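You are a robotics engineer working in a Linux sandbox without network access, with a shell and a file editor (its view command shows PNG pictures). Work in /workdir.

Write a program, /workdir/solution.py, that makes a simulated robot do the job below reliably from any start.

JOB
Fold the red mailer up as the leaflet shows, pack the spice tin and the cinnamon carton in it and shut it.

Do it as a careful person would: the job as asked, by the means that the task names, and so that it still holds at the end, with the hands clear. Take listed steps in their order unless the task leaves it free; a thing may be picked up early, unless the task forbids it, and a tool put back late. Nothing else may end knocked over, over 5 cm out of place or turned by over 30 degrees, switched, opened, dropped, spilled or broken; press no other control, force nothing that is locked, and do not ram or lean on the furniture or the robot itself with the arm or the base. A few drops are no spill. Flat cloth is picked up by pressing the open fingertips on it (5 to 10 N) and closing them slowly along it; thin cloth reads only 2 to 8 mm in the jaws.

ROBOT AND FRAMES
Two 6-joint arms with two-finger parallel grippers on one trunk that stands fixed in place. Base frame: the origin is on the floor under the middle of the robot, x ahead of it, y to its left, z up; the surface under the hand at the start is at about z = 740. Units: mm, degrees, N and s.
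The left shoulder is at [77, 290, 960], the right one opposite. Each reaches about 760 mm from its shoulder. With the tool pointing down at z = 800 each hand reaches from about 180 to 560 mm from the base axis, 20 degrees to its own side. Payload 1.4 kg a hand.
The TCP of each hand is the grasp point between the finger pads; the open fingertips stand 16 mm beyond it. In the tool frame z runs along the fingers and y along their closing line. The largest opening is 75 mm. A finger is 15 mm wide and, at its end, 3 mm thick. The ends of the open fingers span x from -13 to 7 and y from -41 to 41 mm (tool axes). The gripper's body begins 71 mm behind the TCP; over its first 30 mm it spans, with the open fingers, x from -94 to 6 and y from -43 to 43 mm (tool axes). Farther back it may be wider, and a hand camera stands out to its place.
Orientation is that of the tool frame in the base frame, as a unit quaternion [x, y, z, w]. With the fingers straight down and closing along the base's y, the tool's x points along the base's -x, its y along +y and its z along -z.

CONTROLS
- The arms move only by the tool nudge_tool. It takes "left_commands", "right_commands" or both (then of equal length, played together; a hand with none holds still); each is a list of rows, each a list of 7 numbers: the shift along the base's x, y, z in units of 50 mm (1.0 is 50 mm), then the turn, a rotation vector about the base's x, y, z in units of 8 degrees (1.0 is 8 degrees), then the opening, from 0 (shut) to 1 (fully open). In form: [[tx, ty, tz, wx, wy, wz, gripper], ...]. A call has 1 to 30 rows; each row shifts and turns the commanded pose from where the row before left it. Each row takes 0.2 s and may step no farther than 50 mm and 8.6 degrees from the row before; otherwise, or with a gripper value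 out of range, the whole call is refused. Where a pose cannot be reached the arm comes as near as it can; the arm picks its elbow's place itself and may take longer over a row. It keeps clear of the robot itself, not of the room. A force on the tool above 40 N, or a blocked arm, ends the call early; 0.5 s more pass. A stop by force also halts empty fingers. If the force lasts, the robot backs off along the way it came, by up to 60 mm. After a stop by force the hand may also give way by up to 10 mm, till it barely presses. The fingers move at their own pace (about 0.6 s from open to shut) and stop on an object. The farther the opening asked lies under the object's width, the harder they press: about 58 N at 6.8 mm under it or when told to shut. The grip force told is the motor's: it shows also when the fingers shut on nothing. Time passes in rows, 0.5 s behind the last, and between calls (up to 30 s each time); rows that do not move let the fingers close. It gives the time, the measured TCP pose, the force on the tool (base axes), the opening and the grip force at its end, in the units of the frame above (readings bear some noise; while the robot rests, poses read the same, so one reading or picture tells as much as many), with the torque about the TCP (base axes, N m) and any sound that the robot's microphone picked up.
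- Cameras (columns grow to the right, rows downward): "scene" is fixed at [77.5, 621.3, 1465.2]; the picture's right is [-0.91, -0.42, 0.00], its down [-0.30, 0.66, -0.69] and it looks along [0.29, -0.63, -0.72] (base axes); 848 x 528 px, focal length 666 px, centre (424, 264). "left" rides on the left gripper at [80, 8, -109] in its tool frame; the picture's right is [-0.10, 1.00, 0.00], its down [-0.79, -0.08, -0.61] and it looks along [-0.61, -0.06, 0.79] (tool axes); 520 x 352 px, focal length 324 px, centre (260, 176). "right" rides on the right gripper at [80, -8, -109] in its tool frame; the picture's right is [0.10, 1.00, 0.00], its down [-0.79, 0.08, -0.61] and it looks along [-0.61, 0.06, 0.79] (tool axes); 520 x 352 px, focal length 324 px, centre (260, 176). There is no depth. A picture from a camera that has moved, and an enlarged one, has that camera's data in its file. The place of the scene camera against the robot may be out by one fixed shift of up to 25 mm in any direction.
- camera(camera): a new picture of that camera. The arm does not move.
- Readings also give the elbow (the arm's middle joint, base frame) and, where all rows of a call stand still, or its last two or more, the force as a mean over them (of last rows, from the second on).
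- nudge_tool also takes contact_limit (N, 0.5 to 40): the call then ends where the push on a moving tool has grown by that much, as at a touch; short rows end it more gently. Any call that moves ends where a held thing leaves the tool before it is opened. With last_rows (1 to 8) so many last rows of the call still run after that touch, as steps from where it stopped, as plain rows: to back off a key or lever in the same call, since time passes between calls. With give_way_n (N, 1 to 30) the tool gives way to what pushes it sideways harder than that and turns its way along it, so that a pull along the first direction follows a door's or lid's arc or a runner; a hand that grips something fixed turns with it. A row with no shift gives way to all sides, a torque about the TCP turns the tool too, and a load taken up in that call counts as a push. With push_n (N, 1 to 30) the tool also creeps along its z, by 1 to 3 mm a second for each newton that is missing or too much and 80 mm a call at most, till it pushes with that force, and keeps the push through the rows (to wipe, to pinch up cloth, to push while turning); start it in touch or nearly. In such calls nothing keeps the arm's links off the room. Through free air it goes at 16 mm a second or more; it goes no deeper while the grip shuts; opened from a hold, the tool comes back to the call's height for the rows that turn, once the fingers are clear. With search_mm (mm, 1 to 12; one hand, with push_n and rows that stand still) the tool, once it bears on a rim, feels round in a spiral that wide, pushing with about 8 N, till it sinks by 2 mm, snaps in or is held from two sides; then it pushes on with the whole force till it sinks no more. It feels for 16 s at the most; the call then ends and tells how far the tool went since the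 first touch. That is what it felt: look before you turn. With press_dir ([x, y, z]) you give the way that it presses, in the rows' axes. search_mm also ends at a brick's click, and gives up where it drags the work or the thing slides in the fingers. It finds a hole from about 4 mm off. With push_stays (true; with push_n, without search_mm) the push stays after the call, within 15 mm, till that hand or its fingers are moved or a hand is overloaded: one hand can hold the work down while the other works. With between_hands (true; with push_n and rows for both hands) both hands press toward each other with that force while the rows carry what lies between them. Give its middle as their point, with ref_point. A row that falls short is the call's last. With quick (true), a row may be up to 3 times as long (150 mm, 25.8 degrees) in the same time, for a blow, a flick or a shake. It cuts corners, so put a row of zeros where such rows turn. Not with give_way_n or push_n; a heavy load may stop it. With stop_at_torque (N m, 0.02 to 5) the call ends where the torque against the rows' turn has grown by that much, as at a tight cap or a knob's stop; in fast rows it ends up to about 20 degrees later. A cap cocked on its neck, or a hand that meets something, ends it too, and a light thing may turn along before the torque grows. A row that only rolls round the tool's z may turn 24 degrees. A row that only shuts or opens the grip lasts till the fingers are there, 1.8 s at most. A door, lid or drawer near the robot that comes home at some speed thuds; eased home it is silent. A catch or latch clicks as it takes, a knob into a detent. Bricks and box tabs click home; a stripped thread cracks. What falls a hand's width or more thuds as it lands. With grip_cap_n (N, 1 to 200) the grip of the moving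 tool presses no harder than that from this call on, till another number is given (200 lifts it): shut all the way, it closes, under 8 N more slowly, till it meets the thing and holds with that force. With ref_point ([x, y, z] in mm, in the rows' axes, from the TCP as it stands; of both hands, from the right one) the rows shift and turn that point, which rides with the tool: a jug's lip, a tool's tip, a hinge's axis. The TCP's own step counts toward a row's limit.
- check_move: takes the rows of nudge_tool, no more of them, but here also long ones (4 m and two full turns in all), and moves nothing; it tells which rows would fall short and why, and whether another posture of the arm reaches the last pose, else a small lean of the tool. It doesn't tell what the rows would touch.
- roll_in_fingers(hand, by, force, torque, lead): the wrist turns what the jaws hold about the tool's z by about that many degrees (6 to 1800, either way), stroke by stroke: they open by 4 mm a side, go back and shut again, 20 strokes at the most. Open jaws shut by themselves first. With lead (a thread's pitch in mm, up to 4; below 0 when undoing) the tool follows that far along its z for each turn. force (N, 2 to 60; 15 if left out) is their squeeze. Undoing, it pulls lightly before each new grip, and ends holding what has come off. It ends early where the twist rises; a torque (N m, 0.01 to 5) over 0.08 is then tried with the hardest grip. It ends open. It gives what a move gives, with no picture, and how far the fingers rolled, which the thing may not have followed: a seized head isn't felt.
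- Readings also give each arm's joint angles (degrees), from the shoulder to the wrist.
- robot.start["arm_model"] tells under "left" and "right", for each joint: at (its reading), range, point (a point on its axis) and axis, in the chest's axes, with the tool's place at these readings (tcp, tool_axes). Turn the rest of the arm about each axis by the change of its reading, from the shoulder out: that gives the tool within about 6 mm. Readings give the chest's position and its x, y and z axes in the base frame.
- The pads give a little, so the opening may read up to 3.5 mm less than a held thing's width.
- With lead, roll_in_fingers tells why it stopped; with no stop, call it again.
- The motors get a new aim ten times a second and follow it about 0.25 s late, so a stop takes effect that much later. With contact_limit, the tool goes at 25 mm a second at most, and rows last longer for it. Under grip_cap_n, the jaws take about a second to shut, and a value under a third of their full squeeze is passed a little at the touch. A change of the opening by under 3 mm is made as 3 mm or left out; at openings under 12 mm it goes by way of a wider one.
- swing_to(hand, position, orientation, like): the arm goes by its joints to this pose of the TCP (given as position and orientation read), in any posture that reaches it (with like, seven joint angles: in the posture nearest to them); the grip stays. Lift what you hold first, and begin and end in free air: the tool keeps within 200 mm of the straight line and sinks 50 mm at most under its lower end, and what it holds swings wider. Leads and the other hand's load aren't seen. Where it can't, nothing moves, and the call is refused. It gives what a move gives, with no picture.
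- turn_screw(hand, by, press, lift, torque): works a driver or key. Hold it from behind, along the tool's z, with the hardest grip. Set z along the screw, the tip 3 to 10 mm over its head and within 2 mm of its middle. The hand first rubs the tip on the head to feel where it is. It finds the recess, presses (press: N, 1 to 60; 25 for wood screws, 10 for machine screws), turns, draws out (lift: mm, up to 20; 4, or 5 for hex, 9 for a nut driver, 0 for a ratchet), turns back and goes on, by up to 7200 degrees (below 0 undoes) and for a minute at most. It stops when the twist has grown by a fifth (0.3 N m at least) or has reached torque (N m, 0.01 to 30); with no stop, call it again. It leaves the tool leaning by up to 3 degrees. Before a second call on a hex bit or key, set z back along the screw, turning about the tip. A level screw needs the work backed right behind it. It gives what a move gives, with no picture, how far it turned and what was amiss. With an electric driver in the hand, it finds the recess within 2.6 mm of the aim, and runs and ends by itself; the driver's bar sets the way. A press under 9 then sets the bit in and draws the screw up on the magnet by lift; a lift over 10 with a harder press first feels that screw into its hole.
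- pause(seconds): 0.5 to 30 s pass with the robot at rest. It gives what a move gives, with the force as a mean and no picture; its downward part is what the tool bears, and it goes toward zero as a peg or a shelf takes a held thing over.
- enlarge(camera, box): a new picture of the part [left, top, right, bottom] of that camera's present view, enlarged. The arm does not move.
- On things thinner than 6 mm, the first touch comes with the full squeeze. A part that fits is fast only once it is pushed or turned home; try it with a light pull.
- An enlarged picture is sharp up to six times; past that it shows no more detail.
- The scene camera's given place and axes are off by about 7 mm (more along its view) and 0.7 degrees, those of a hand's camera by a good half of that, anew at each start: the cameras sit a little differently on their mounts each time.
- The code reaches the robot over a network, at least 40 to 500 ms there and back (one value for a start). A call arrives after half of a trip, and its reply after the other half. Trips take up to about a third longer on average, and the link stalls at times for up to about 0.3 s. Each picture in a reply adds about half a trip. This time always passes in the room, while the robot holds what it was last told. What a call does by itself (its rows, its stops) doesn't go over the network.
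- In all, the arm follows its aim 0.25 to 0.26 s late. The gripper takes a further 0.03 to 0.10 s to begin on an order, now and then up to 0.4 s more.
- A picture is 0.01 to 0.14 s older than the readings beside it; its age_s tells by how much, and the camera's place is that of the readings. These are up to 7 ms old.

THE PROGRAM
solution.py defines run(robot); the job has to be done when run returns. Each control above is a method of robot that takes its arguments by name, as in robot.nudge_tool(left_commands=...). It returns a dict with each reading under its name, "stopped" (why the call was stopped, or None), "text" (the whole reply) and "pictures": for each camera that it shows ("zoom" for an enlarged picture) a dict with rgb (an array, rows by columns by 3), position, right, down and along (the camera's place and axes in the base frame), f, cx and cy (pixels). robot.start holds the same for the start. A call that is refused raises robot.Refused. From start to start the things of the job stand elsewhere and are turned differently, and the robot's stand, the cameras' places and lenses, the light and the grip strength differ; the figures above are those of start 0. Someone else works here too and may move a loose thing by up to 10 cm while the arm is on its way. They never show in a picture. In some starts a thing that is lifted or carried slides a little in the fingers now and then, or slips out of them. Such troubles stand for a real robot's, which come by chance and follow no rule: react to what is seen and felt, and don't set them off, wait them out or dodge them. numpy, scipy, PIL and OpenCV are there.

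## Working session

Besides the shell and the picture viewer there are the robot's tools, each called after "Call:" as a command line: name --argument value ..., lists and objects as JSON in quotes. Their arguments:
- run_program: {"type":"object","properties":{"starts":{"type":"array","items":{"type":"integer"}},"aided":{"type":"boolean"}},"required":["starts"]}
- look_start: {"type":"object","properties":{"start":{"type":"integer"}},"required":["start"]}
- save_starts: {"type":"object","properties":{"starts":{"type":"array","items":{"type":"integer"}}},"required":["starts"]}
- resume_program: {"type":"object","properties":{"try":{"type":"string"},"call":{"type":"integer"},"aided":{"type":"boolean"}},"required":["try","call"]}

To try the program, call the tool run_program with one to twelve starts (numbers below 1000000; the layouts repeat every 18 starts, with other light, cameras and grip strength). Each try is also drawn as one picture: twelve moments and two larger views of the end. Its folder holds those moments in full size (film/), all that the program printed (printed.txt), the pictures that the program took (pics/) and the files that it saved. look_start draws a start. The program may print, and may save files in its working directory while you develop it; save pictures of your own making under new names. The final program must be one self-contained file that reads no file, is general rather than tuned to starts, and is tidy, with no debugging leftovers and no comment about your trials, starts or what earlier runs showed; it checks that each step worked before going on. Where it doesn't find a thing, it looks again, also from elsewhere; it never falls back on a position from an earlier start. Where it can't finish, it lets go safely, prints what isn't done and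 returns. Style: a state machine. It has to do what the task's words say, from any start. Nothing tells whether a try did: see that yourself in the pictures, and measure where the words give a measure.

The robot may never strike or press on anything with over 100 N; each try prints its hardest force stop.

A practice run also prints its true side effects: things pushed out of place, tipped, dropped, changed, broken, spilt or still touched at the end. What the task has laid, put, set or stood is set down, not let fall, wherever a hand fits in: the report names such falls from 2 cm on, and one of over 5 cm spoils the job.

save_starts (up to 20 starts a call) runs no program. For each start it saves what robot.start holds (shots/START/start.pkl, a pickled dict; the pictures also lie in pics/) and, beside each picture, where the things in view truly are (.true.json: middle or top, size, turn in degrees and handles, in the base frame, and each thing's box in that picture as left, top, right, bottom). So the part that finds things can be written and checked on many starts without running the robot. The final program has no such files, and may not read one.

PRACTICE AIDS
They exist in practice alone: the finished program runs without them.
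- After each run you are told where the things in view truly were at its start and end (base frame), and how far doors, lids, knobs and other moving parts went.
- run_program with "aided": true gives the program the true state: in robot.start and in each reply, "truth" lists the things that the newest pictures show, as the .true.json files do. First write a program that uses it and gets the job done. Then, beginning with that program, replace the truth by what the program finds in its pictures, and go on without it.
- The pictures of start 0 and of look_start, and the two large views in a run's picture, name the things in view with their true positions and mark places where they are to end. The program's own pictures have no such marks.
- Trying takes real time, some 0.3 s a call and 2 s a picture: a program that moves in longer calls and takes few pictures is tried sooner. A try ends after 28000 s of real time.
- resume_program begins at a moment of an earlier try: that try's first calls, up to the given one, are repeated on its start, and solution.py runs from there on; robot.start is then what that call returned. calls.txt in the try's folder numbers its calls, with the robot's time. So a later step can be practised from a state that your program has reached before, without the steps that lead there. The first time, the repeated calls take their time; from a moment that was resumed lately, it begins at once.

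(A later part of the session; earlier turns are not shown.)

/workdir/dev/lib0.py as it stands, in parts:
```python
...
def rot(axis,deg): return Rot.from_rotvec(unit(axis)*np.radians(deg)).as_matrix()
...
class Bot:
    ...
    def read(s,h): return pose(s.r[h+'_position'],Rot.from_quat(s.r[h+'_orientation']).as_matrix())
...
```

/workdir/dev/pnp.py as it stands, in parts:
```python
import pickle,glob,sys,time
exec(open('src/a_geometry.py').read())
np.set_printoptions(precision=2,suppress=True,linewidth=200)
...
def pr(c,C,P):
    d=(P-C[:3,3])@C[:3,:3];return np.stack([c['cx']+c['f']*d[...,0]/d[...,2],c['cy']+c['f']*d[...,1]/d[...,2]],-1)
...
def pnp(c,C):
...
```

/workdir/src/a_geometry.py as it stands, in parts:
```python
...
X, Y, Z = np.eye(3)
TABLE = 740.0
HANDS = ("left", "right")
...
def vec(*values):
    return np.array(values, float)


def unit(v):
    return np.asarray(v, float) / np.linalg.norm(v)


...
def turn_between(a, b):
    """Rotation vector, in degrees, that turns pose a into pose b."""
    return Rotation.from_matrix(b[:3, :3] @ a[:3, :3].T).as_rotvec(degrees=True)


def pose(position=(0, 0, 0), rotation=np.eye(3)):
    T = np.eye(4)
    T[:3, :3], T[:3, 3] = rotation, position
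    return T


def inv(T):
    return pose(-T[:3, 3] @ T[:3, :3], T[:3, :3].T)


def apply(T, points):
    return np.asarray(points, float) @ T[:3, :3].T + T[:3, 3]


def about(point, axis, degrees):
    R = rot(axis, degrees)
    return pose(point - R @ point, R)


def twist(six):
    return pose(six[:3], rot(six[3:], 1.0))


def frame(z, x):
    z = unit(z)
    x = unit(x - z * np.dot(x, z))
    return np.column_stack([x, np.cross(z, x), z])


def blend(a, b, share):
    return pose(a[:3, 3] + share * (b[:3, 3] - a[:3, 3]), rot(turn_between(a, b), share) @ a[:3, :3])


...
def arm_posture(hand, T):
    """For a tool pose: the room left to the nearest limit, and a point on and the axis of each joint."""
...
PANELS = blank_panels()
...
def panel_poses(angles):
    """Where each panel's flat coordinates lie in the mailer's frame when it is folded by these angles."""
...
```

```bash
cd /workdir; cat > dev/a5.py <<'E'
__name__='x'
exec(open('dev/pnp.py').read())
R=pickle.load(open('dev/pnp.pkl','rb'))
acc={}
for D in R.values():
  for d in D:
    z=((d['P']-d['C'][:3,3])@d['C'][:3,2])
    for P,r,k in zip(d['P'],d['r'],z):
        for n,(par,cr,aw,o) in PANELS.items():
            for i,(a,b) in enumerate(zip(o,np.roll(o,-1,0))):
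                t=unit(b-a);s=(P[:2]-a)@t;e=P[:2]-a-s*t
                if 0<s<np.linalg.norm(b-a) and abs(e).sum()<1e-6:
                    a2,b2=(a,b) if P[1]>=0 else (a*[1,-1],b*[1,-1]);f=s/np.linalg.norm(b-a)
                    if tuple(a2)>tuple(b2): a2,b2,f=b2,a2,1-f
                    acc.setdefault((tuple(a2.tolist()),tuple(b2.tolist())),[]).append((f,-r*k/324,P[2]))
for k,v in sorted(acc.items()):
    v=np.array(v)
    if len(v)>30: print(k,len(v),*[f'{np.median(v[m,1]):.2f}' if m.sum()>5 else '-' for m in(v[:,0]<.5,v[:,0]>=.5,v[:,2]==0,v[:,2]>0)])
E
python3 dev/a5.py
cat > dev/a6.py <<'E'
__name__='x'
exec(open('dev/pnp.py').read())
R=pickle.load(open('dev/pnp.pkl','rb'))
def jac(pts,ax,p): return np.vstack([np.cross(ax,p-pts).T*np.pi/180,ax.T])
rows=[];nloc=27;runs=list(R)
def feats(d,mode):
    h=d['h'];room,pts,ax,q=arm_posture(h,d['T']);qc=arm_posture(h,d['cmd'])[3];T=d['T']
    com=apply(T,[-40,0,-110]);F=[]
    masses=[(pts[1]+pts[2])/2,(pts[2]+pts[3])/2,(pts[3]+pts[4])/2,com];ms=[1.4,.9,.5,.9]
    tau=np.array([sum(m*ax[j]@np.cross((c-pts[j])/1000,-9.81*Z) for i,(m,c) in enumerate(zip(ms,masses)) if i>=min(j-1,3)) for j in range(6)])
    if 'g' in mode: F+=[np.eye(6)[j]*tau[j] for j in range(1,6)]
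    if 's' in mode: F+=[np.eye(6)[j]*np.tanh(tau[j]/.1) for j in range(1,6)]
    if 'b' in mode: F+=[np.eye(6)[j]*np.tanh((qc-q)[j]/.2) for j in range(6)]
    return np.array(F).reshape(-1,6).T,tau
for mode in('','g','s','gs','gb','gsb'):
    A_=[];y=[];W=[]
    for k,run in enumerate(runs):
      for d in R[run]:
        h=d['h'];room,pts,ax,q=arm_posture(h,d['T']);Cw=d['B']@d['C'];p=d['T'][:3,3]
        Tt=Cw@inv(d['C0'])@d['T'];e=np.r_[Tt[:3,3]-p,turn_between(d['T'],Tt)]
        J=jac(pts,ax,p);F,tau=feats(d,mode);a=np.zeros((6,nloc*len(runs)+F.shape[1]));o=k*nloc+(0 if h=='left' else 12)
        a[:,o:o+6]=J;Rc=d['C0'][:3,:3];a[:3,o+6:o+9]=Rc;a[:,o+9:o+12]=jac(np.tile(d['C0'][:3,3],(3,1)),Rc.T,p)
        a[:2,k*nloc+24:k*nloc+26]=-np.eye(2);a[:,k*nloc+26]=-jac(d['B'][None,:3,3],Z[None],p)[:,0]
        a[:,nloc*len(runs):]=J@F
        A_.append(a);y.append(e)
    A_=np.array(A_);y=np.array(y);w=np.array([1,1,1,4,4,4.])/.7
    sig=np.r_[np.tile(np.r_[np.tile([1,1,1,2,2,2,2.5,2.5,2.5,.3,.3,.3],2),.4,.4,.4],len(runs)),np.full(A_.shape[2]-nloc*len(runs),5)]
    M=np.vstack([(A_*w[:,None]).reshape(-1,A_.shape[2]),np.diag(1/sig)]);x=np.linalg.lstsq(M,np.r_[(y*w).ravel(),0*sig],rcond=None)[0]
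    r=y-A_@x;print(mode,r.std(0),x[nloc*len(runs):])
    if mode in('gs',): print(x[:nloc*len(runs)].reshape(-1,nloc)[:,:24].reshape(-1,12))
E
python3 dev/a6.py
```

```text
((-124.0, 10.0), (-124.0, 95.5)) 1981 -0.06 -0.11 -0.12 -0.08
((-124.0, 10.0), (-117.0, 7.0)) 107 -1.31 -1.37 -1.25 -1.36
((-124.0, 95.5), (-59.0, 95.5)) 45 0.30 0.27 0.51 0.22
((-121.3, 95.0), (-119.3, 125.5)) 532 0.62 0.57 0.64 0.59
((-119.3, 125.5), (-106.0, 150.2)) 518 0.19 -0.01 0.09 0.12
((-117.0, 7.0), (-114.0, 0.0)) 109 -1.56 -1.60 -1.58 -1.58
((-106.0, 150.2), (-65.3, 150.2)) 885 -0.06 -0.08 -0.06 -0.08
((-65.3, 150.2), (-62.0, 146.7)) 59 - -0.68 -0.62 -0.69
((-60.2, 98.3), (-60.2, 163.4)) 302 - 0.10 0.14 0.07
((-60.2, 163.4), (60.2, 163.4)) 210 0.61 0.85 0.99 0.66
((-56.0, 163.4), (-56.0, 170.2)) 69 - 0.03 0.06 0.03
((-56.0, 170.2), (-52.7, 233.3)) 1110 0.13 0.25 0.20 0.16
((-52.7, 233.3), (52.7, 233.3)) 1761 0.10 0.10 0.03 0.11
((52.7, 233.3), (56.0, 170.2)) 1540 0.14 -0.02 -0.02 0.04
((56.0, 163.4), (56.0, 170.2)) 135 - -0.11 - -0.11
((59.0, 95.5), (124.0, 95.5)) 96 - 0.03 - 0.03
((60.2, 98.3), (60.2, 163.4)) 503 - -0.08 -0.03 -0.08
((62.0, 146.7), (65.3, 150.2)) 69 - -0.55 - -0.56
((65.3, 150.2), (106.0, 150.2)) 1515 -0.10 -0.11 -0.06 -0.13
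((106.0, 150.2), (119.3, 125.5)) 1035 -0.21 -0.09 -0.19 -0.13
((119.3, 125.5), (121.3, 95.0)) 953 0.16 0.13 0.08 0.14
((124.0, 87.8), (238.5, 87.8)) 162 1.78 -0.07 0.19 -0.17
((127.5, 96.0), (131.0, 105.0)) 198 -0.28 -0.47 -0.40 -0.73
((131.0, 105.0), (138.5, 114.5)) 420 -0.27 -0.05 -0.07 -0.36
((138.5, 114.5), (148.7, 124.8)) 398 0.20 0.17 0.24 0.07
((148.7, 124.8), (160.0, 134.5)) 374 -0.01 -0.35 -0.19 -0.47
((160.0, 134.5), (174.5, 143.3)) 472 -0.50 -0.35 -0.31 -0.62
((174.5, 143.3), (211.8, 143.3)) 945 -0.12 -0.14 -0.04 -0.17
((211.8, 143.3), (231.3, 87.0)) 1296 -0.00 0.11 0.48 0.06
((238.5, -87.8), (238.5, 87.8)) 81 - -0.26 - -0.26
((238.5, 83.0), (272.5, 83.0)) 657 -0.51 -0.38 -0.20 -0.57
((272.5, 83.0), (281.7, 81.2)) 150 -0.14 -0.06 0.28 -0.19
((281.7, 81.2), (289.5, 76.0)) 153 0.28 0.30 - 0.29
((289.5, 76.0), (294.7, 68.2)) 151 0.36 0.32 - 0.35
((294.7, 68.2), (296.5, 59.0)) 151 0.21 0.14 - 0.17
((296.5, -59.0), (296.5, 59.0)) 1101 - 0.01 - 0.01
 [1.06 0.95 0.78 0.22 0.22 0.17] []
g [0.87 0.91 0.74 0.19 0.17 0.16] [0.05 0.12 0.95 0.64 3.09]
s [0.93 0.9  0.78 0.19 0.17 0.17] [-0.25  0.31  0.26  0.27  0.63]
gs [0.87 0.91 0.72 0.17 0.17 0.16] [ 0.05  0.09  0.78 -0.63 -0.02 -0.81  0.1   0.06  0.43  0.39]
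[[-1.04 -0.71  1.31 -1.42 -1.89  1.2  -3.14 -2.08 -5.8   0.14 -0.09  0.01]
 [ 0.3   0.37 -0.37  0.01  1.13 -2.93 -3.81 -3.39 -3.75 -0.28 -0.32 -0.17]
 [-0.18  0.03  0.18 -1.04 -1.75 -2.32  2.24 -0.28 -2.28 -0.57  0.14  0.08]
 [ 0.17  0.33 -0.98  1.    1.34 -2.5   1.78  2.15  2.76  0.09 -0.3  -0.37]
 [-0.28 -0.77  1.08 -1.8  -0.68 -0.65 -2.52 -1.72 -2.03  0.03  0.21  0.26]
 [-0.47  0.04  0.16 -0.77 -0.89 -1.15 -1.18 -2.94 -1.74  0.   -0.2  -0.14]
 [ 0.51 -0.14 -0.03  0.01  0.66 -3.02 -3.36  4.3   5.06 -0.47 -0.02  0.21]
 [-0.1   0.82 -1.33  1.78  1.2  -1.81  2.69 -0.3   3.76  0.35  0.13 -0.06]]
gb [0.79 0.78 0.7  0.19 0.17 0.14] [ 0.06  0.15  0.94  0.6   2.83 -0.15 -0.06 -0.03 -0.05  0.   -0.06]
gsb [0.78 0.79 0.68 0.17 0.16 0.14] [ 0.06  0.13  0.85 -0.81 -0.03 -0.79 -0.11  0.03  0.46  0.34 -0.15 -0.06 -0.04 -0.05 -0.   -0.07]
```

```bash
cd /workdir; cat > dev/a7.py <<'E'
__name__='x'
exec(open('dev/pnp.py').read())
import matplotlib
E
python3 -c "import matplotlib" 2>&1; cat > dev/a7.py <<'E'
__name__='x'
exec(open('dev/pnp.py').read())
for run in sorted(glob.glob('runs/014*')):
    L=pickle.load(open(run+'/log.pkl','rb'))
    for h in HANDS:
        prev=None;E=[];S=[];E2=[];TA=[]
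        for i,x in enumerate(L):
            if 'pic' in x: continue
            T=x['cmd'][h]
            if prev is not None and abs(T-prev).max()>1:
                q=arm_posture(h,T)[3];n=max(np.linalg.norm(T[:3,3]-prev[:3,3])/50,np.linalg.norm(turn_between(prev,T))/8.5,1)
                q0=arm_posture(h,blend(prev,T,1-1/n))[3]
                qr=np.array(x[h+'_joint angles'])[[0,1,3,4,5,6]]
                Tr=pose(x[h+'_position'],Rotation.from_quat(x[h+'_orientation']).as_matrix());qr=arm_posture(h,Tr)[3]
                E.append(q-qr);S.append(q-q0)
            prev=T
        E=np.array(E);S=np.array(S)
        print(run[-6:],h[0],' | '.join(f"{np.mean(E[S[:,j]>.5,j]):.2f}/{np.mean(E[S[:,j]<-.5,j]):.2f} s{np.std(np.r_[E[S[:,j]>.5,j]-np.mean(E[S[:,j]>.5,j]),E[S[:,j]<-.5,j]-np.mean(E[S[:,j]<-.5,j])]):.2f}" for j in range(6)))
ims=[]
for run in sorted(glob.glob('runs/014*'))[:2]:
    L=[x for x in pickle.load(open(run+'/log.pkl','rb')) if x.get('cam') in HANDS]
    for x in(L[0],L[14]):
        c=x['pic'];h=x['cam'];st=x['state'];T=pose(st[h+'_position'],Rotation.from_quat(st[h+'_orientation']).as_matrix());C0=pose(c['position'],np.c_[c['right'],c['down'],c['along']])
        M=inv(T)@C0
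        for y in(-37.5,37.5):
            q=pr(c,M,np.array([[6,y,16],[6,y,0],[6,y,-16],[-5,y,16.]]));o=(q[0]-[30,15]).astype(int)
            im=cv2.resize(c['rgb'][o[1]:o[1]+60,o[0]:o[0]+60,::-1],None,fx=6,fy=6,interpolation=cv2.INTER_CUBIC)
            for p in q: cv2.circle(im,((p-o)*6).astype(int).tolist(),3,(0,255,255),-1)
            ims.append(im)
        print(M[:3].T.ravel(),c['f'],c['cx'],c['cy'])
cv2.imwrite('pics/m.png',np.vstack([np.hstack(ims[:4]),np.hstack(ims[4:])]))
E
python3 dev/a7.py
```

```text
Traceback (most recent call last):
  File "<string>", line 1, in <module>
    import matplotlib
ModuleNotFoundError: No module named 'matplotlib'
start0 l 0.07/-0.18 s0.26 | 0.58/-0.81 s0.29 | 0.39/-0.82 s0.31 | 0.44/-0.18 s0.29 | 0.46/-0.34 s0.10 | -0.04/-0.59 s0.29
start0 r 0.07/-0.28 s0.14 | 0.75/-0.50 s0.32 | 0.05/-0.77 s0.38 | 0.32/-0.02 s0.38 | 0.16/-0.45 s0.14 | 0.23/-0.34 s0.21
start3 l 0.13/-0.16 s0.13 | 0.36/-0.92 s0.36 | 0.67/-0.53 s0.51 | 0.34/-0.27 s0.33 | 0.18/-0.36 s0.11 | 0.30/-0.60 s0.20
start3 r -0.05/-0.46 s0.10 | 0.60/-0.63 s0.27 | 0.55/-0.25 s0.45 | -0.08/-0.41 s0.34 | 0.15/-0.41 s0.15 | -0.04/-0.51 s0.15
start4 l 0.00/-0.31 s0.21 | 0.75/-0.71 s0.25 | 0.17/-0.56 s0.42 | 0.11/-0.20 s0.30 | 0.33/-0.27 s0.17 | 0.09/-0.42 s0.21
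start4 r -0.17/-0.41 s0.11 | 0.52/-1.06 s0.21 | 0.53/-0.35 s0.30 | 0.36/-0.12 s0.37 | 0.30/-0.43 s0.12 | 0.03/-0.58 s0.20
start8 l 0.18/-0.15 s0.15 | 0.46/-0.77 s0.41 | 0.56/-0.39 s0.51 | 0.18/-0.34 s0.32 | 0.38/-0.43 s0.12 | 0.18/-0.33 s0.18
start8 r 0.16/-0.04 s0.17 | 0.81/-0.71 s0.45 | 0.30/-0.81 s0.51 | 0.49/-0.28 s0.38 | 0.30/-0.31 s0.09 | 0.32/-0.21 s0.20
[  -0.1     1.      0.     -0.79   -0.08   -0.61   -0.61   -0.06    0.79   81.06    6.76 -109.05] 324.1 260.0 176.0
[   0.1     1.     -0.     -0.79    0.08   -0.61   -0.61    0.06    0.79   79.55   -7.48 -110.03] 324.1 260.0 176.0
[  -0.1     1.      0.     -0.79   -0.08   -0.61   -0.61   -0.06    0.79   80.1     8.11 -108.79] 324.1 260.0 176.0
[   0.1     1.     -0.     -0.79    0.08   -0.61   -0.61    0.06    0.79   79.94   -8.14 -109.73] 324.1 260.0 176.0
```

View /workdir/pics/m.png

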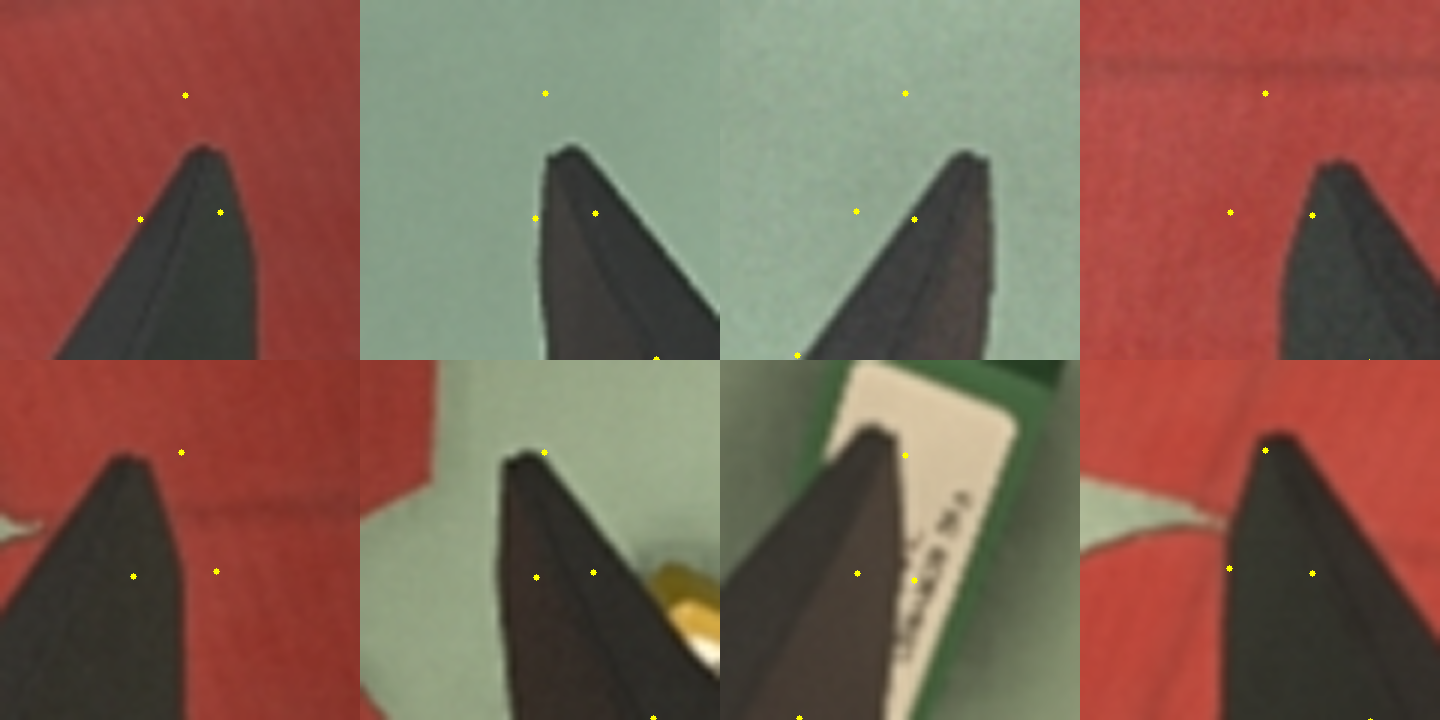

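```bash
cd /workdir; cat > dev/a8.py <<'E'
__name__='x'
exec(open('dev/pnp.py').read())
R=pickle.load(open('dev/pnp.pkl','rb'));runs=list(R)
def apex(rgb,q):
    o=np.round(q-[24,22]).astype(int);roi=cv2.resize(rgb[o[1]:o[1]+44,o[0]:o[0]+48,0].astype(np.float32),None,fx=4,fy=4,interpolation=cv2.INTER_CUBIC)
    lo,hi=np.percentile(roi[-24:],3),np.percentile(roi[:100],25)
    if hi<1.7*lo+10: return None
    n,lab=cv2.connectedComponents((roi<(lo+hi)/2).astype(np.uint8));k=np.bincount(lab[-1],minlength=n)[1:].argmax()+1
    ys,xs=np.nonzero(lab==k);y0=ys.min();m=ys<y0+12
    if y0==0 or not 150<m.sum()<450: return None
    return o+(np.array([xs[m].mean(),ys[m].mean()])+.5)/4
for run in runs:
    L=[x for x in pickle.load(open(run+'/log.pkl','rb')) if x.get('cam') in HANDS]
    for d,x in zip(R[run],L):
        M=inv(d['T'])@d['C0'];d['M']=M;d['ap']=[apex(x['pic']['rgb'],pr(d['c'],M,vec(3,s*39,15))) if d['w']>74 else None for s in(-1,1)]
    for h in HANDS: print(h,*[(np.median(a,0),np.std(a,0),len(a)) for a in([d['ap'][i] for d in R[run] if d['h']==h and d['ap'][i] is not None] for i in(0,1))])
def true_tool(h,T,dq,g):
    room,pts,ax,q=arm_posture(h,T);com=apply(T,[-40,0,-110])
    masses=[(pts[1]+pts[2])/2,(pts[2]+pts[3])/2,(pts[3]+pts[4])/2,com];ms=[1.4,.9,.5,.9]
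    tau=np.array([sum(m*ax[j]@np.cross((c-pts[j])/1000,-9.81*Z) for i,(m,c) in enumerate(zip(ms,masses)) if i>=min(j-1,3)) for j in range(6)])
    return pts,ax,tau
for run in runs:
    for d in R[run]: d['k']=true_tool(d['h'],d['T'],0,0)
def res(x,show=False):
    g=x[-11:];out=[];E=[];Ea=[]
    for k,run in enumerate(runs):
        s=x[k*27:k*27+27]
        for d in R[run]:
            a=s[:12] if d['h']=='left' else s[12:24];pts,ax,tau=d['k']
            dq=a[:6]+np.r_[0,g[:5]]*tau+np.r_[0,0,0,0,g[5:7]]*np.tanh(tau/.1);T=d['T']
            for j in range(5,-1,-1): T=about(pts[j],ax[j],dq[j])@T
            M=d['M']@twist(a[6:]);Tm=d['B']@twist(vec(s[24],s[25],0,0,0,s[26]))@d['C']@inv(M)
            e=np.r_[Tm[:3,3]-T[:3,3],rv(Tm[:3,:3]@T[:3,:3].T)];E.append(e)
            for sg,ap in zip((-1,1),d['ap']):
                if ap is not None: Ea.append(pr(d['c'],M,vec(g[7],sg*g[8]+g[10],g[9]))-ap)
        out.append(s/np.r_[np.tile([1,1,1,2,2,2,3,3,3,.3,.3,.3],2),.4,.4,.4])
    if show: print(np.std(E,0),np.std(Ea,0))
    return np.r_[np.ravel(out),(np.array(E)*[1,1,1,4,4,4]/.7).ravel(),np.ravel(Ea)/.5,g[:7]/1,(g[8]-39)/3]
rv=lambda R:np.degrees(cv2.Rodrigues(R)[0].ravel())
x0=np.zeros(27*4+11);x0[-4:-1]=3,39,15
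o=least_squares(res,x0,loss='soft_l1',max_nfev=8);res(o.x,1);print(o.x[-11:]);print(o.x[:-11].reshape(-1,27)[:,:24].reshape(-1,12))
E
time python3 dev/a8.py
```

```text
left (array([183.16, 155.3 ]), array([1.23, 0.07]), 8) (array([350.97, 141.25]), array([2.38, 0.17]), 8)
right (array([186.12, 138.07]), array([0.13, 0.11]), 8) (array([355.04, 153.57]), array([0.06, 0.09]), 8)
left (array([167.2 , 145.76]), array([0.06, 0.1 ]), 8) (array([340.77, 131.06]), array([0.12, 0.07]), 7)
right (array([171.36, 124.78]), array([0.16, 0.11]), 6) (array([346.15, 141.01]), array([0.05, 0.1 ]), 8)
left (array([178.56, 151.04]), array([0.06, 0.07]), 8) (array([350.47, 136.04]), array([0.1 , 0.09]), 8)
right (array([176.15, 138.2 ]), array([0.03, 0.12]), 8) (array([349.21, 152.72]), array([6.47, 3.51]), 8)
left (np.float64(nan), np.float64(nan), 0) (np.float64(nan), np.float64(nan), 0)
right (array([163.33, 132.1 ]), array([0.09, 0.11]), 8) (array([341.16, 146.99]), array([0.52, 0.07]), 8)
[1.71 2.08 1.13 0.38 0.5  0.54] [2.61 1.46]
[-0.01  0.1   0.63 -0.07  0.05  0.18  0.48  3.41 39.02 15.2   0.09]
[[-0.5  -0.91  0.15 -0.06 -1.2   0.05 -0.4  -0.59 -0.72  0.48 -0.75  0.2 ]
 [ 0.23 -0.76  0.49 -0.37  0.49 -2.2  -1.47 -1.14 -0.67  0.46 -1.15 -0.53]
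 [-0.03 -0.4   0.13 -0.65 -1.49 -2.23  1.25  0.2  -0.14 -0.58  0.36  0.12]
 [ 0.27  0.36 -0.57  0.6   1.08 -1.46  0.21  1.45  0.53 -0.83  0.23 -1.04]
 [-0.13 -0.56  0.32 -0.84 -0.28 -0.48 -0.04 -0.65 -0.59 -0.12 -0.37  0.26]
 [-0.24 -0.46  0.45 -0.66 -0.69 -0.86 -0.75 -1.02 -0.26  0.29 -0.38  0.08]
 [ 0.26  0.38 -0.56 -0.37  0.75 -1.69  0.01  0.54  0.34 -0.59 -0.83  1.33]
 [-0.    0.79 -0.65  0.75  1.23 -1.03  0.57  0.73  0.62  0.07  0.71 -0.62]]
numpy/_core/fromnumeric.py:3860: RuntimeWarning: Mean of empty slice.
  return _methods._mean(a, axis=axis, dtype=dtype,
numpy/_core/_methods.py:144: RuntimeWarning: invalid value encountered in scalar divide
  ret = ret.dtype.type(ret / rcount)
numpy/_core/_methods.py:222: RuntimeWarning: Degrees of freedom <= 0 for slice
  ret = _var(a, axis=axis, dtype=dtype, out=out, ddof=ddof,
numpy/_core/_methods.py:180: RuntimeWarning: invalid value encountered in divide
  arrmean = um.true_divide(arrmean, div, out=arrmean,
numpy/_core/_methods.py:214: RuntimeWarning: invalid value encountered in scalar divide
  ret = ret.dtype.type(ret / rcount)

real	0m22.549s
user	0m22.972s
sys	0m0.184s
```

```bash
cd /workdir; python3 - <<'E'
s=open('dev/a8.py').read()
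s=s.replace("    for h in HANDS: print(h,*[(np.median(a,0),np.std(a,0),len(a)) for a in([d['ap'][i] for d in R[run] if d['h']==h and d['ap'][i] is not None] for i in(0,1))])",
"""    for h in HANDS:
      for i in(0,1):
        D=[d for d in R[run] if d['h']==h and d['ap'][i] is not None]
        if D: m=np.median([d['ap'][i] for d in D],0)
        for k,d in enumerate(D): d['ap'][i]=m if k==0 else None""")
s=s.replace("o=least_squares(res,x0,loss='soft_l1',max_nfev=8)","o=least_squares(res,x0,method='lm',max_nfev=600)").replace('np.ravel(Ea)/.5','np.ravel(Ea)/.3')
open('dev/a8.py','w').write(s)
E
time python3 dev/a8.py
```

```text
[0.91 0.92 0.75 0.18 0.17 0.16] [0.23 0.18]
[ 0.05  0.11  0.93 -0.66  0.03  0.45  0.3   9.5  36.83  7.68 -0.29]
[[-0.99 -1.35  1.15 -1.33 -1.92  1.35 -1.91 -2.32 -5.73  0.12 -0.17  0.14]
 [ 0.29 -0.38 -0.36 -0.02  1.12 -2.44 -4.47 -4.15 -4.02 -0.27 -0.08 -0.5 ]
 [-0.24 -0.78  0.17 -0.9  -1.78 -2.44  1.41 -0.7  -1.64 -0.57  0.22 -0.  ]
 [ 0.17 -0.19 -0.93  0.74  1.36 -2.18  1.09  2.53  1.03  0.1  -0.05 -0.69]
 [-0.26 -1.45  1.14 -1.88 -0.7  -0.59 -2.1  -1.19 -2.38  0.01  0.17  0.31]
 [-0.47 -0.74  0.15 -0.69 -0.9  -1.06 -1.44 -3.05 -1.34  0.01 -0.18 -0.19]
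 [ 0.52 -0.91  0.04 -0.05  0.65 -3.01 -3.06  4.4   5.15 -0.47  0.01  0.18]
 [-0.04  0.24 -1.38  1.68  1.21 -1.71  2.01  0.02  2.89  0.33  0.17 -0.1 ]]
real	0m43.439s
user	0m43.381s
sys	0m0.149s
```

```bash
cd /workdir; cat > src/b_vision.py <<'E'


# ---------------------------------------------------------------- pictures

class View:
    """A picture with the pose of its camera, sorted into red card, bright background and dark robot."""

    def __init__(self, camera, picture):
        self.camera = camera
        self.rgb = np.asarray(picture["rgb"], np.float32)
        self.f, self.centre = picture["f"], vec(picture["cx"], picture["cy"])
        self.told = pose(picture["position"], frame(picture["along"], np.asarray(picture["right"], float)))
        self.pose = self.told
        self.smooth = cv2.GaussianBlur(self.rgb, (0, 0), 0.8)
        red = redness(self.smooth)
        bright = self.smooth[..., 1] > 0.45 * np.percentile(self.smooth[..., 1], 92)
        self.card = (red > 0.25).astype(np.float32) - ((red < 0.18) & bright)

    def pixel(self, points):
        local = (points - self.pose[:3, 3]) @ self.pose[:3, :3]
        return self.centre + self.f * local[..., :2] / np.maximum(local[..., 2:], 20)

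    def on_level(self, pixels, z):
        rays = np.column_stack([(pixels - self.centre) / self.f, np.ones(len(pixels))]) @ self.pose[:3, :3].T
        return self.pose[:3, 3] + rays * (z - self.pose[2, 3]) / np.minimum(rays[:, 2:], -1e-3)

    def pixel_rates(self, points, normals):
        """How fast each point's pixel moves along its normal under a twist of the point (shift, turn)."""
        local = (points - self.pose[:3, 3]) @ self.pose[:3, :3]
        depth = local[:, 2:]
        rate = self.f / depth * np.column_stack([normals, -(normals * local[:, :2] / depth).sum(1)])
        rate = rate @ self.pose[:3, :3].T
        return np.hstack([rate, np.cross(points, rate)])

    def silhouette(self, slabs, scale=1):
        mask = np.zeros((self.rgb.shape[0] * scale, self.rgb.shape[1] * scale), np.uint8)
        for solid in slabs:
            corners = np.clip(self.pixel(solid) * scale - 0.5, -9000, 9000)
            cv2.fillConvexPoly(mask, cv2.convexHull(np.round(corners.reshape(-1, 2) * 16).astype(np.int32)), 1, shift=4)
        return mask


def redness(rgb):
    return (rgb[..., 0] - rgb[..., 1]) / (rgb[..., 0] + rgb[..., 1] + 10)


def sample(image, pixels):
    pixels = (pixels - 0.5).astype(np.float32)
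    return cv2.remap(image, pixels[..., 0], pixels[..., 1], cv2.INTER_LINEAR)


def folded_slabs(box, angles):
    return [apply(box @ T, SLABS[name]) for name, T in panel_poses(angles).items()]


def rim_samples(spacing=5.0):
    """Points along the panels' rims, in pairs on both faces, with the rim's direction and the panel's number."""
    rows = []
    for number, (_, _, _, outline) in enumerate(PANELS.values()):
        for a, b in zip(outline, np.roll(outline, -1, 0)):
            count = int(np.linalg.norm(b - a) / spacing)
            rows += [(*(a + (b - a) * (i + 0.5) / count), z, *unit(b - a), 0, number)
                     for i in range(count) for z in (0, CARD)]
    rows = np.array(rows)
    return rows[:, :3], rows[:, 3:6], rows[:, 6].astype(int)


def carried_by(name):
    return {name} | carried_by(PANELS[name][0]) if name else set()


RIM, RIM_DIRECTION, RIM_PANEL = rim_samples()
RIM_TURNS_WITH = np.array([[crease in carried_by(name) for crease in CREASES] for name in PANELS])[RIM_PANEL]


def outline_points(view, box, angles):
    """The rim points that lie on the mailer's silhouette: their numbers, places, pixels and outward normals."""
    poses = (box @ np.array([*map(panel_poses(angles).get, PANELS)]))[RIM_PANEL]
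    points = np.einsum("nij,nj->ni", poses[:, :3, :3], RIM) + poses[:, :3, 3]
    pixels = view.pixel(points)
    along = view.pixel(points + np.einsum("nij,nj->ni", poses[:, :3, :3], RIM_DIRECTION)) - pixels
    normals = along[:, ::-1] * (1, -1) / (np.linalg.norm(along, axis=1)[:, None] + 1e-9)
    probes = pixels[:, None] + normals[:, None] * vec(-4, -2.5, -0.9, 0.9, 2.5, 4)[:, None]
    covered = sample(view.silhouette(folded_slabs(box, angles), 2), 2 * probes) > 0
    outward = covered[:, 1:3].all(1) & ~covered[:, 3:].any(1)
    inward = covered[:, 3:5].all(1) & ~covered[:, :3].any(1)
    normals[inward] *= -1
    outermost = ((pixels - pixels[np.arange(len(pixels)) ^ 1]) * normals).sum(1) >= 0
    in_picture = ((pixels > 5) & (pixels < vec(*view.rgb.shape[1::-1]) - 5)).all(1)
    numbers = np.flatnonzero((outward | inward) & outermost & in_picture)
    return numbers, points[numbers], pixels[numbers], normals[numbers]


def card_edges(view, pixels, normals, reach):
    """How far along each normal, within its reach, red card gives way to the background; NaN where it doesn't."""
    steps = np.arange(-np.ceil(reach.max()) - 3, np.ceil(reach.max()) + 3.1, 0.5)
    colours = sample(view.rgb, pixels[:, None] + steps[:, None] * normals[:, None])
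    green, red = colours[..., 1], redness(colours)
    valid = (red[:, :-12] > 0.22) & (red[:, 12:] < 0.1) & (green[:, 12:] > 1.5 * green[:, :-12] + 15)
    offset = steps[6:-6] / reach[:, None]
    strength = (green[:, 7:-5] - green[:, 5:-7]) * np.exp(-offset ** 2) * (valid & (abs(offset) <= 1))
    rows, window = np.arange(len(pixels))[:, None], strength.argmax(1)[:, None] + np.arange(2, 11)
    weight = np.maximum(green[rows, window + 1] - green[rows, window - 1], 0) ** 2 + 1e-6
    return np.where(strength.max(1) > 2, (weight * steps[window]).sum(1) / weight.sum(1), np.nan)


def fingertip_pixel(view, expected):
    """The apex of the dark fingertip near the expected pixel, or None."""
    corner = np.round(expected - (24, 22)).astype(int)
    patch = cv2.resize(view.rgb[corner[1]:corner[1] + 44, corner[0]:corner[0] + 48, 0], None, fx=4, fy=4)
    dark, light = np.percentile(patch[-24:], 3), np.percentile(patch[:100], 25)
    count, labels = cv2.connectedComponents((patch < (dark + light) / 2).astype(np.uint8))
    if light < 1.6 * dark + 10 or count < 2:
        return None
    ys, xs = np.nonzero(labels == np.bincount(labels[-1], minlength=count)[1:].argmax() + 1)
    top = ys < ys.min() + 12
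    if ys.min() == 0 or not 170 < top.sum() < 380:
        return None
    return corner + (vec(xs[top].mean(), ys[top].mean()) + 0.5) / 4


# ---------------------------------------------------------------- what the robot believes

def turn_twists(points, axes):
    axes = np.radians(axes)
    return np.hstack([np.cross(points, axes), axes])


def frame_twists(T):
    axes = T[:3, :3].T
    return np.vstack([np.hstack([axes, 0 * axes]), turn_twists(T[:3, 3], axes)])


class Belief:
    """One Kalman filter for the joints' offsets, the cameras' mounts, the mailer's pose and its crease angles."""

    JOINTS = {"left": slice(0, 6), "right": slice(6, 12)}
    MOUNT = {"left": slice(12, 18), "right": slice(18, 24), "scene": slice(24, 30)}
    JITTER, BOX, ANGLES = slice(30, 36), slice(36, 42), slice(42, 58)
    APEX = vec(3.4, 39.0, 15.2)

    def __init__(self, told_mounts):
        self.told_mount = told_mounts
        self.state = np.zeros(58)
        self.cov = np.diag(np.r_[[0.5, 0.8, 1, 1.3, 1.4, 2.2] * 2, [3, 3, 3, 0.3, 0.3, 0.3] * 2,
                                 [13, 13, 13, 0.6, 0.6, 0.6], [0.1] * 28] ** 2)

    def reset(self, where, values, spread):
        where = np.atleast_1d(np.arange(len(self.state))[where])
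        self.state[where] = values
        self.cov[where], self.cov[:, where] = 0, 0
        self.cov[where, where] = np.square(spread)

    @property
    def place(self):
        """The mailer's x, y and heading."""
        return self.state[self.BOX][[0, 1, 5]]

    @property
    def box(self):
        x, y, z, roll, pitch, heading = self.state[self.BOX]
        return pose((x, y, TABLE + z), rot(Z, heading) @ rot((roll, pitch, 0), 1.0))

    @property
    def angles(self):
        return dict(zip(CREASES, self.state[self.ANGLES]))

    def expect_place(self, place, shift, turn, tilt=0.1):
        self.reset(self.BOX, (*place[:2], 0, 0, 0, place[2]), (shift, shift, 0.1 + tilt, tilt, tilt, turn))

    def expect_angle(self, name, angle, spread):
        self.reset(self.ANGLES.start + CREASES.index(name), angle, spread)

    def true_tool(self, hand, read):
        """Where the tool truly is when the motors read this pose."""
        _, points, axes, _ = arm_posture(hand, read)
        weight = (axes * np.cross(apply(read, (-40, 0, -110)) - points, -Z)).sum(1)
        sag = vec(0, 0.0009, 0.0018, 0.009, 0, 0) * weight + vec(0, 0, 0, 0, 0.35, 0.3) * np.tanh(weight / 11)
        for point, axis, offset in reversed(list(zip(points, axes, self.state[self.JOINTS[hand]] + sag))):
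            read = about(point, axis, offset) @ read
        return read

    def reading_for(self, hand, wanted):
        read = wanted
        for _ in range(2):
            read = wanted @ inv(self.true_tool(hand, read)) @ read
        return read

    def aim_view(self, view):
        """Sets the view's camera pose, and gives the twist of the picture's content for each part of the state."""
        twists = np.zeros((len(self.state), 6))
        view.pose = view.told
        if view.camera in HANDS:
            read = view.told @ inv(self.told_mount[view.camera])
            view.pose = self.true_tool(view.camera, read) @ self.told_mount[view.camera]
            twists[self.JOINTS[view.camera]] = -turn_twists(*arm_posture(view.camera, read)[1:3])
        view.pose = view.pose @ twist(self.state[self.MOUNT[view.camera]]) @ twist(self.state[self.JITTER])
        twists[self.MOUNT[view.camera]] = twists[self.JITTER] = -frame_twists(view.pose)
        return twists

    def sight_fingertips(self, view):
        """The open fingertips show how a hand's camera sits on its mount."""
        mount = self.MOUNT[view.camera]
        for side in (1, -1):
            tip = np.tile(self.APEX * (1, side, 1), (2, 1))
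            view.pose = self.told_mount[view.camera] @ twist(self.state[mount])
            expected = view.pixel(tip[0])
            seen = fingertip_pixel(view, expected)
            if seen is None:
                continue
            rates = np.zeros((2, len(self.state)))
            rates[:, mount] = -view.pixel_rates(tip, np.eye(2)) @ frame_twists(view.pose).T
            spread = rates @ self.cov @ rates.T + 0.6 ** 2 * np.eye(2)
            if (seen - expected) @ np.linalg.solve(spread, seen - expected) < 16:
                gain = self.cov @ rates.T @ np.linalg.inv(spread)
                self.state = self.state + gain @ (seen - expected)
                self.cov = self.cov - gain @ rates @ self.cov

    def fit(self, view):
        """Fits the mailer's silhouette to the picture. Gives the share of its edges found, and their number."""
        jitter = 0.1 if view.camera == "scene" else 1.0
        self.reset(self.JITTER, 0, jitter * vec(0.9, 0.9, 0.9, 0.2, 0.2, 0.2))
        prior, prior_weight, cov = self.state.copy(), np.linalg.inv(self.cov), self.cov
        for limit in (40, 28, 18, 11, 7, 4, 3, 3):
            twists, box, poses = self.aim_view(view), self.box, panel_poses(self.angles)
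            twists[self.BOX] = frame_twists(box)
            twists[self.BOX][:3, :3] = np.eye(3)
            creases = [(box @ poses[name], name) for name in CREASES]
            twists[self.ANGLES] = turn_twists([apply(T, PANELS[name][1]) for T, name in creases],
                                              [T[:3, :3] @ CREASE_AXIS[name] for T, name in creases])
            numbers, points, pixels, normals = outline_points(view, box, self.angles)
            if len(numbers) < 12:
                self.state = prior
                return 0.0, 0
            rates = view.pixel_rates(points, normals) @ twists.T
            rates[:, self.ANGLES] *= RIM_TURNS_WITH[numbers]
            reach = np.clip(3 * np.sqrt(((rates @ self.cov) * rates).sum(1)), 3, limit)
            miss = card_edges(view, pixels, normals, reach)
            found = ~np.isnan(miss)
            rates, miss, scale = rates[found], miss[found], reach[found] / 4
            step = np.zeros(len(prior))
            for _ in range(4):
                weight = 0.4 / (scale ** 2 + (miss - rates @ step) ** 2)
                cov = np.linalg.inv(prior_weight + rates.T @ (rates * weight[:, None]))
                step = cov @ (rates.T @ (weight * miss) - prior_weight @ (self.state - prior))
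            self.state = self.state + step
        self.cov = cov
        self.aim_view(view)
        in_sight = (sample(view.card, pixels[:, None] + normals[:, None] * vec(-4, 4)[:, None]) != 0).all(1)
        close = int((abs(miss) < 1.5).sum())
        return close / max(in_sight.sum(), close, 1), close

    def agreement(self, views, angles):
        """Red pixels less background pixels that the mailer would cover if it were folded by these angles."""
        return sum(float((view.card * view.silhouette(folded_slabs(self.box, angles))).sum()) for view in views)

    def scan_angle(self, views, name, candidates):
        """Takes the crease's angle that explains the pictures best."""
        scores = np.array([self.agreement(views, {**self.angles, name: angle}) for angle in candidates])
        near_best = np.asarray(candidates)[scores > scores.max() - 40]
        self.expect_angle(name, near_best[abs(near_best - self.angles[name]).argmin()], 3 + np.ptp(near_best) / 3)

    def search_place(self, views, middle, shift, turn):
        """Finds the mailer, folded as believed, anywhere within this shift and turn of a place."""
        poses = panel_poses(self.angles)
        points = np.vstack([apply(poses[name], 0.85 * solid[1] + 0.15 * solid[1].mean(0)) for name, solid in SLABS.items()]
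                           + [apply(poses[name], solid.mean((0, 1))[None]) for name, solid in SLABS.items()])
        maps = []
        for view in views:
            self.aim_view(view)
            maps.append(cv2.GaussianBlur(view.card, (0, 0), 2.0))
        for step, step_turn in ((12, 6), (4, 2)):
            offsets = np.arange(-shift, shift + 1, step)
            spots = np.array([(middle[0] + a, middle[1] + b, TABLE) for a in offsets for b in offsets])
            best = (-np.inf, middle)
            for heading in middle[2] + np.arange(-turn, turn + 1, step_turn):
                placed = spots[:, None] + points @ rot(Z, heading).T
                score = sum(sample(image, view.pixel(placed)).sum(1) for view, image in zip(views, maps))
                best = max(best, (score.max(), (*spots[score.argmax(), :2], heading)))
            middle, shift, turn = best[1], 16, 6
        self.expect_place(middle, 9, 3)
E
cat > dev/t1.py <<'E'
import pickle,glob,sys,time,json
for f in('a_geometry','b_vision'): exec(open(f'src/{f}.py').read())
np.set_printoptions(precision=1,suppress=True,linewidth=200)
def rd(st,h): return pose(st[h+'_position'],Rotation.from_quat(st[h+'_orientation']).as_matrix())
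for run in sorted(glob.glob('runs/014*')):
    s=run.split('start')[1];st=pickle.load(open(f'shots/{s}/start.pkl','rb'))
    L=[x for x in pickle.load(open(run+'/log.pkl','rb')) if 'cam' in x]
    V=[View(x['cam'],x['pic']) for x in L]
    b=Belief({h:inv(rd(L[i]['state'],h))@V[i].told for h,i in(('left',1),('right',15))})
    t=time.time()
    for i in(0,14): b.sight_fingertips(V[i])
    b.search_place([V[0],V[14],V[-1]],(380,0,0),240,60);m=L[0]['truth']['red mailer'];print(s,m['centre'],m['yaw']+90,b.place,time.time()-t)
    hist=[]
    for i in[0,14,28]+[j for k in range(1,13) for j in(k,14+k)]:
        t=time.time();v=V[i];b.reset(b.JITTER,0,.1);b.aim_view(v);p0=inv(b.box)@v.pose;r=b.fit(v);p1=inv(b.box)@v.pose
        e=apply(p1,(0,-25,140))-apply(p0,(0,-25,140));hist.append(np.linalg.norm(e))
        if len(hist)<4: print(v.camera,np.round(r,2),b.place,round(time.time()-t,2))
    print(np.array(hist),b.place,b.state[:30])
E
python3 dev/t1.py
```

```text
0 [329.0, -13.0, 741.0] 10.0 [264.  -4.   4.] 0.8658289909362793
left [  1. 156.] [300.4 -11.5   1.4] 0.03
right [  1. 155.] [325.7 -16.4   8.7] 0.03
scene [  0.9 217. ] [325.7 -16.5   9.1] 0.04
[51.1 48.8 16.5  3.4  4.1  1.2  2.3  4.1  1.5  2.3  1.   0.5  2.2  1.8  0.8  1.   1.1  1.8  1.2  0.5  0.8  0.8  1.1  1.2  0.7  1.7  1.1] [329.  -16.4   9.2] [-0.6 -0.9  0.6 -1.  -2.   1.1 -0.2 -0.8  0.6 -0.3  1.  -2.7 -3.4 -1.  -5.4  0.2 -0.  -0.1 -3.9 -2.4 -3.7 -0.3 -0.2 -0.3  2.1  9.8 12.5 -0.   0.1  0.2]
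3 [373.0, 64.0, 741.0] -2.0 [380. 104. -24.] 0.4328141212463379
left [ 0.1 18. ] [382.6  98.4 -22. ] 0.04
right [  1. 135.] [394.9  68.6 -10.2] 0.03
scene [  1. 241.] [383.5  69.5  -4. ] 0.04
[12.  80.6 66.9  3.2 12.8  1.2  2.8  1.4  1.3  0.7  4.1  1.6  1.2  0.2  1.   3.3  1.   0.   1.8  1.8  1.   1.4  1.4  1.4  0.8  0.3  1.1] [374.9  58.5  -3.1] [ 0.4 -1.4  0.3 -0.3 -3.4 14.8 -0.3 -0.3 -0.5  0.7  1.3 -3.1  1.4  0.2  0.4 -0.3  0.4 -0.   1.5  3.4  1.2  0.  -0.5 -0.1 -6.1  8.  -7.3 -1.   0.8  0.7]
4 [432.0, 31.0, 741.0] 11.0 [452.   0.  18.] 0.4288597106933594
left [  1. 249.] [443.7  26.7  12.9] 0.04
right [  1. 211.] [437.5  28.8  10.5] 0.04
scene [  0.8 247. ] [437.4  29.4  10.9] 0.04
[47.9 19.2 18.3  1.4  3.9  1.5  2.8  1.   2.2  1.1  3.   0.9  1.   1.1  3.   2.1  2.   0.5  1.5  1.2  1.7  1.5  2.2  1.9  1.8  0.9  1.9] [437.5  30.3  10.5] [-0.3 -0.6 -0.1 -1.3 -0.7 -1.  -0.8 -0.2 -0.6 -0.4 -1.  -1.5 -1.5 -0.  -1.8  0.1  0.2  0.3 -0.1 -1.8 -1.1 -0.  -0.3  0.1 -4.1  2.3 17.4 -0.3  0.4  0.4]
8 [352.0, -23.0, 741.0] 35.0 [292. -24.  34.] 0.4798593521118164
left [  1. 144.] [328.7 -18.5  32.3] 0.03
right [  1. 152.] [342.9 -22.7  35.2] 0.03
scene [  0.5 153. ] [342.9 -22.5  35.2] 0.03
[48.6 28.3  8.1 11.5  1.7  0.7  1.5  2.1  4.   3.1  1.7  1.6  1.3  1.1  1.8  0.3  0.9  1.1  0.3  1.1  0.2  1.4  2.   1.2  1.5  0.6  1.5] [346.9 -25.4  34.5] [ 0.9 -0.9  0.3 -0.1  0.6 -2.9 -0.1 -0.5  0.2  1.1  1.  -1.7 -2.7  4.6  4.4 -0.5 -0.   0.1  2.5  1.3  3.3  0.3  0.1  0.   2.3 -6.3  8.1 -0.1 -0.1  1. ]
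```

```bash
cd /workdir; python3 - <<'E'
s=open('src/b_vision.py').read()
i=s.index('    def search_place')
s=s[:i]+'''    def search_place(self, views, middle, shift, turn):
        """The place, within this shift and turn of the middle, where the mailer as folded explains the pictures best."""
        poses = np.array([*map(panel_poses(self.angles).get, PANELS)])[RIM_PANEL[::10]]
        outward = np.cross(RIM_DIRECTION[::10], Z) * RIM_SENSE[RIM_PANEL[::10], None]
        inner, outer = (np.einsum("nij,nj->ni", poses[:, :3, :3], RIM[::10] + margin * outward) + poses[:, :3, 3]
                        for margin in (-7, 9))
        maps = [cv2.GaussianBlur(view.card, (0, 0), 1.5) for view in views]
        for view in views:
            self.aim_view(view)
        for step, step_turn in ((14, 6), (4, 2)):
            offsets = np.arange(-shift, shift + 1, step)
            spots = np.array([(middle[0] + a, middle[1] + b, TABLE) for a in offsets for b in offsets])
            best = (-np.inf, middle)
            for heading in middle[2] + np.arange(-turn, turn + 1, step_turn):
                box, score = pose((*middle[:2], TABLE), rot(Z, heading)), 0
                for view, image in zip(views, maps):
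                    free = ~view.covers(folded_slabs(box, self.angles), apply(box, outer))
                    for points, sign in ((inner, 1), (outer[free], -1)):
                        seen = sign * sample(image, view.pixel(spots[:, None] + points @ box[:3, :3].T))
                        score = score + np.minimum(seen, 0.3 * seen).sum(1)
                best = max(best, (score.max(), (*spots[score.argmax(), :2], heading)))
            middle, shift, turn = best[1], 16, 6
        return vec(*middle)
'''
s=s.replace('''        return mask


def redness''','''        return mask

    def covers(self, slabs, points):
        """Which points the slabs would hide or back, also beyond the picture's border."""
        wide = copy.copy(self)
        wide.f = self.f / 3
        return sample(wide.silhouette(slabs), wide.pixel(points[None]))[0] > 0


def redness''')
s=s.replace("RIM_TURNS_WITH =","RIM_SENSE = np.sign([cv2.contourArea(np.float32(panel[3]), True) for panel in PANELS.values()])\nRIM_TURNS_WITH =")
s=s.replace('''    def fit(self, view):
        """Fits the mailer's silhouette to the picture. Gives the share of its edges found, and their number."""''','''    def fit(self, view, guess=None):
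        """Fits the mailer's silhouette to the picture. Gives the share of its edges found, and their number."""''')
s=s.replace('''        for limit in (40, 28, 18, 11, 7, 4, 3, 3):
''','''        if guess is not None:
            self.state[self.BOX][[0, 1, 5]] = guess
        for limit in (30, 24, 18, 11, 7, 4, 3, 3):
''')
open('src/b_vision.py','w').write(s)
s=open('src/a_geometry.py').read()
open('src/a_geometry.py','w').write('import copy\n\n'+s)
s=open('dev/t1.py').read()
s=s.replace("b.search_place([V[0],V[14],V[-1]],(380,0,0),240,60)","b.expect_place(b.search_place([V[0],V[14],V[-1]],(380,0,0),224,54),40,10)").replace("r=b.fit(v)","r=b.fit(v,b.search_place([v],b.place,42,6) if len(hist)<3 else None)")
open('dev/t1.py','w').write(s)
E
python3 dev/t1.py
```

```text
0 [329.0, -13.0, 741.0] 10.0 [324.  -4.   6.] 1.8299956321716309
left [  1. 156.] [325.5 -19.4   7.2] 0.08
right [  1. 155.] [332.7 -17.2   9.1] 0.08
scene [  0.9 217. ] [332.5 -17.1   9.3] 0.08
[ 9.7 13.8 17.   1.8  4.7  0.8  2.   4.6  2.3  2.5  0.9  0.6  2.1  1.7  0.5  1.   1.1  2.2  1.3  0.6  0.8  0.9  1.2  1.2  0.7  1.6  1.1] [329.9 -16.5   9.3] [-0.7 -0.8  0.5 -1.1 -2.   1.1 -0.2 -0.6  0.3 -0.2  1.  -2.8 -3.4 -0.9 -5.5  0.2 -0.  -0.  -3.9 -2.4 -3.8 -0.2 -0.2 -0.3  2.5 10.2 12.7 -0.   0.1  0.2]
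3 [373.0, 64.0, 741.0] -2.0 [380.  74.  -4.] 1.511871576309204
left [  1. 190.] [380.4  63.   -1. ] 0.08
right [  1. 134.] [376.3  61.8  -3.4] 0.08
scene [  1. 239.] [376.   62.7  -2.5] 0.08
[12.8 16.  13.5  1.6  5.1  0.8  1.1  2.   1.2  1.1  3.1  1.   1.3  0.8  1.   1.1  1.   0.6  1.4  2.   0.9  0.4  1.4  1.   0.8  1.6  1.2] [373.4  59.4  -3. ] [ 0.2 -0.7 -0.  -0.9 -1.8 -2.2 -0.1 -0.3 -0.4  0.7  1.3 -3.   2.1 -0.2 -0.2 -0.5  0.1 -0.   1.5  3.4  1.  -0.  -0.4 -0.1 -6.6  7.4 -7.2 -1.   0.7  0.6]
4 [432.0, 31.0, 741.0] 11.0 [436.  22.  12.] 1.4657151699066162
left [  1. 249.] [438.3  28.9  11. ] 0.08
right [  1. 210.] [436.5  31.4  10.4] 0.08
scene [  0.8 247. ] [436.3  32.1  10.8] 0.08
[13.9  7.9 17.5  2.3  4.2  1.4  2.6  1.4  2.3  1.1  2.8  1.1  1.1  1.2  3.   2.1  1.9  0.5  1.5  1.3  1.7  1.4  2.1  1.9  1.8  0.9  1.9] [437.3  30.8  10.5] [-0.4 -0.6 -0.  -1.3 -0.7 -1.  -0.7 -0.2 -0.6 -0.4 -1.  -1.4 -1.5 -0.  -1.8  0.1  0.2  0.3 -0.1 -1.8 -1.  -0.  -0.3  0.1 -4.2  2.3 17.2 -0.3  0.4  0.4]
8 [352.0, -23.0, 741.0] 35.0 [346. -20.  36.] 1.522965908050537
left [  1. 145.] [359.8 -20.7  38.1] 0.08
right [  1. 153.] [349.7 -22.5  34.9] 0.08
scene [  0.5 154. ] [349.2 -22.3  35.2] 0.08
[ 4.  15.7  9.3  8.6  4.3  0.8  2.   1.5  4.2  2.8  1.5  1.7  1.3  1.1  1.9  0.5  1.   0.9  0.1  1.2  0.3  1.3  2.   1.2  1.6  0.6  1.5] [347.8 -25.6  34.4] [ 0.9 -0.8  0.1 -0.   0.6 -2.9 -0.2 -0.4  0.   1.2  1.1 -1.8 -2.7  4.7  4.5 -0.5 -0.   0.1  2.5  1.3  3.3  0.3  0.1  0.1  2.  -6.6  8.4 -0.1 -0.1  1. ]
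```

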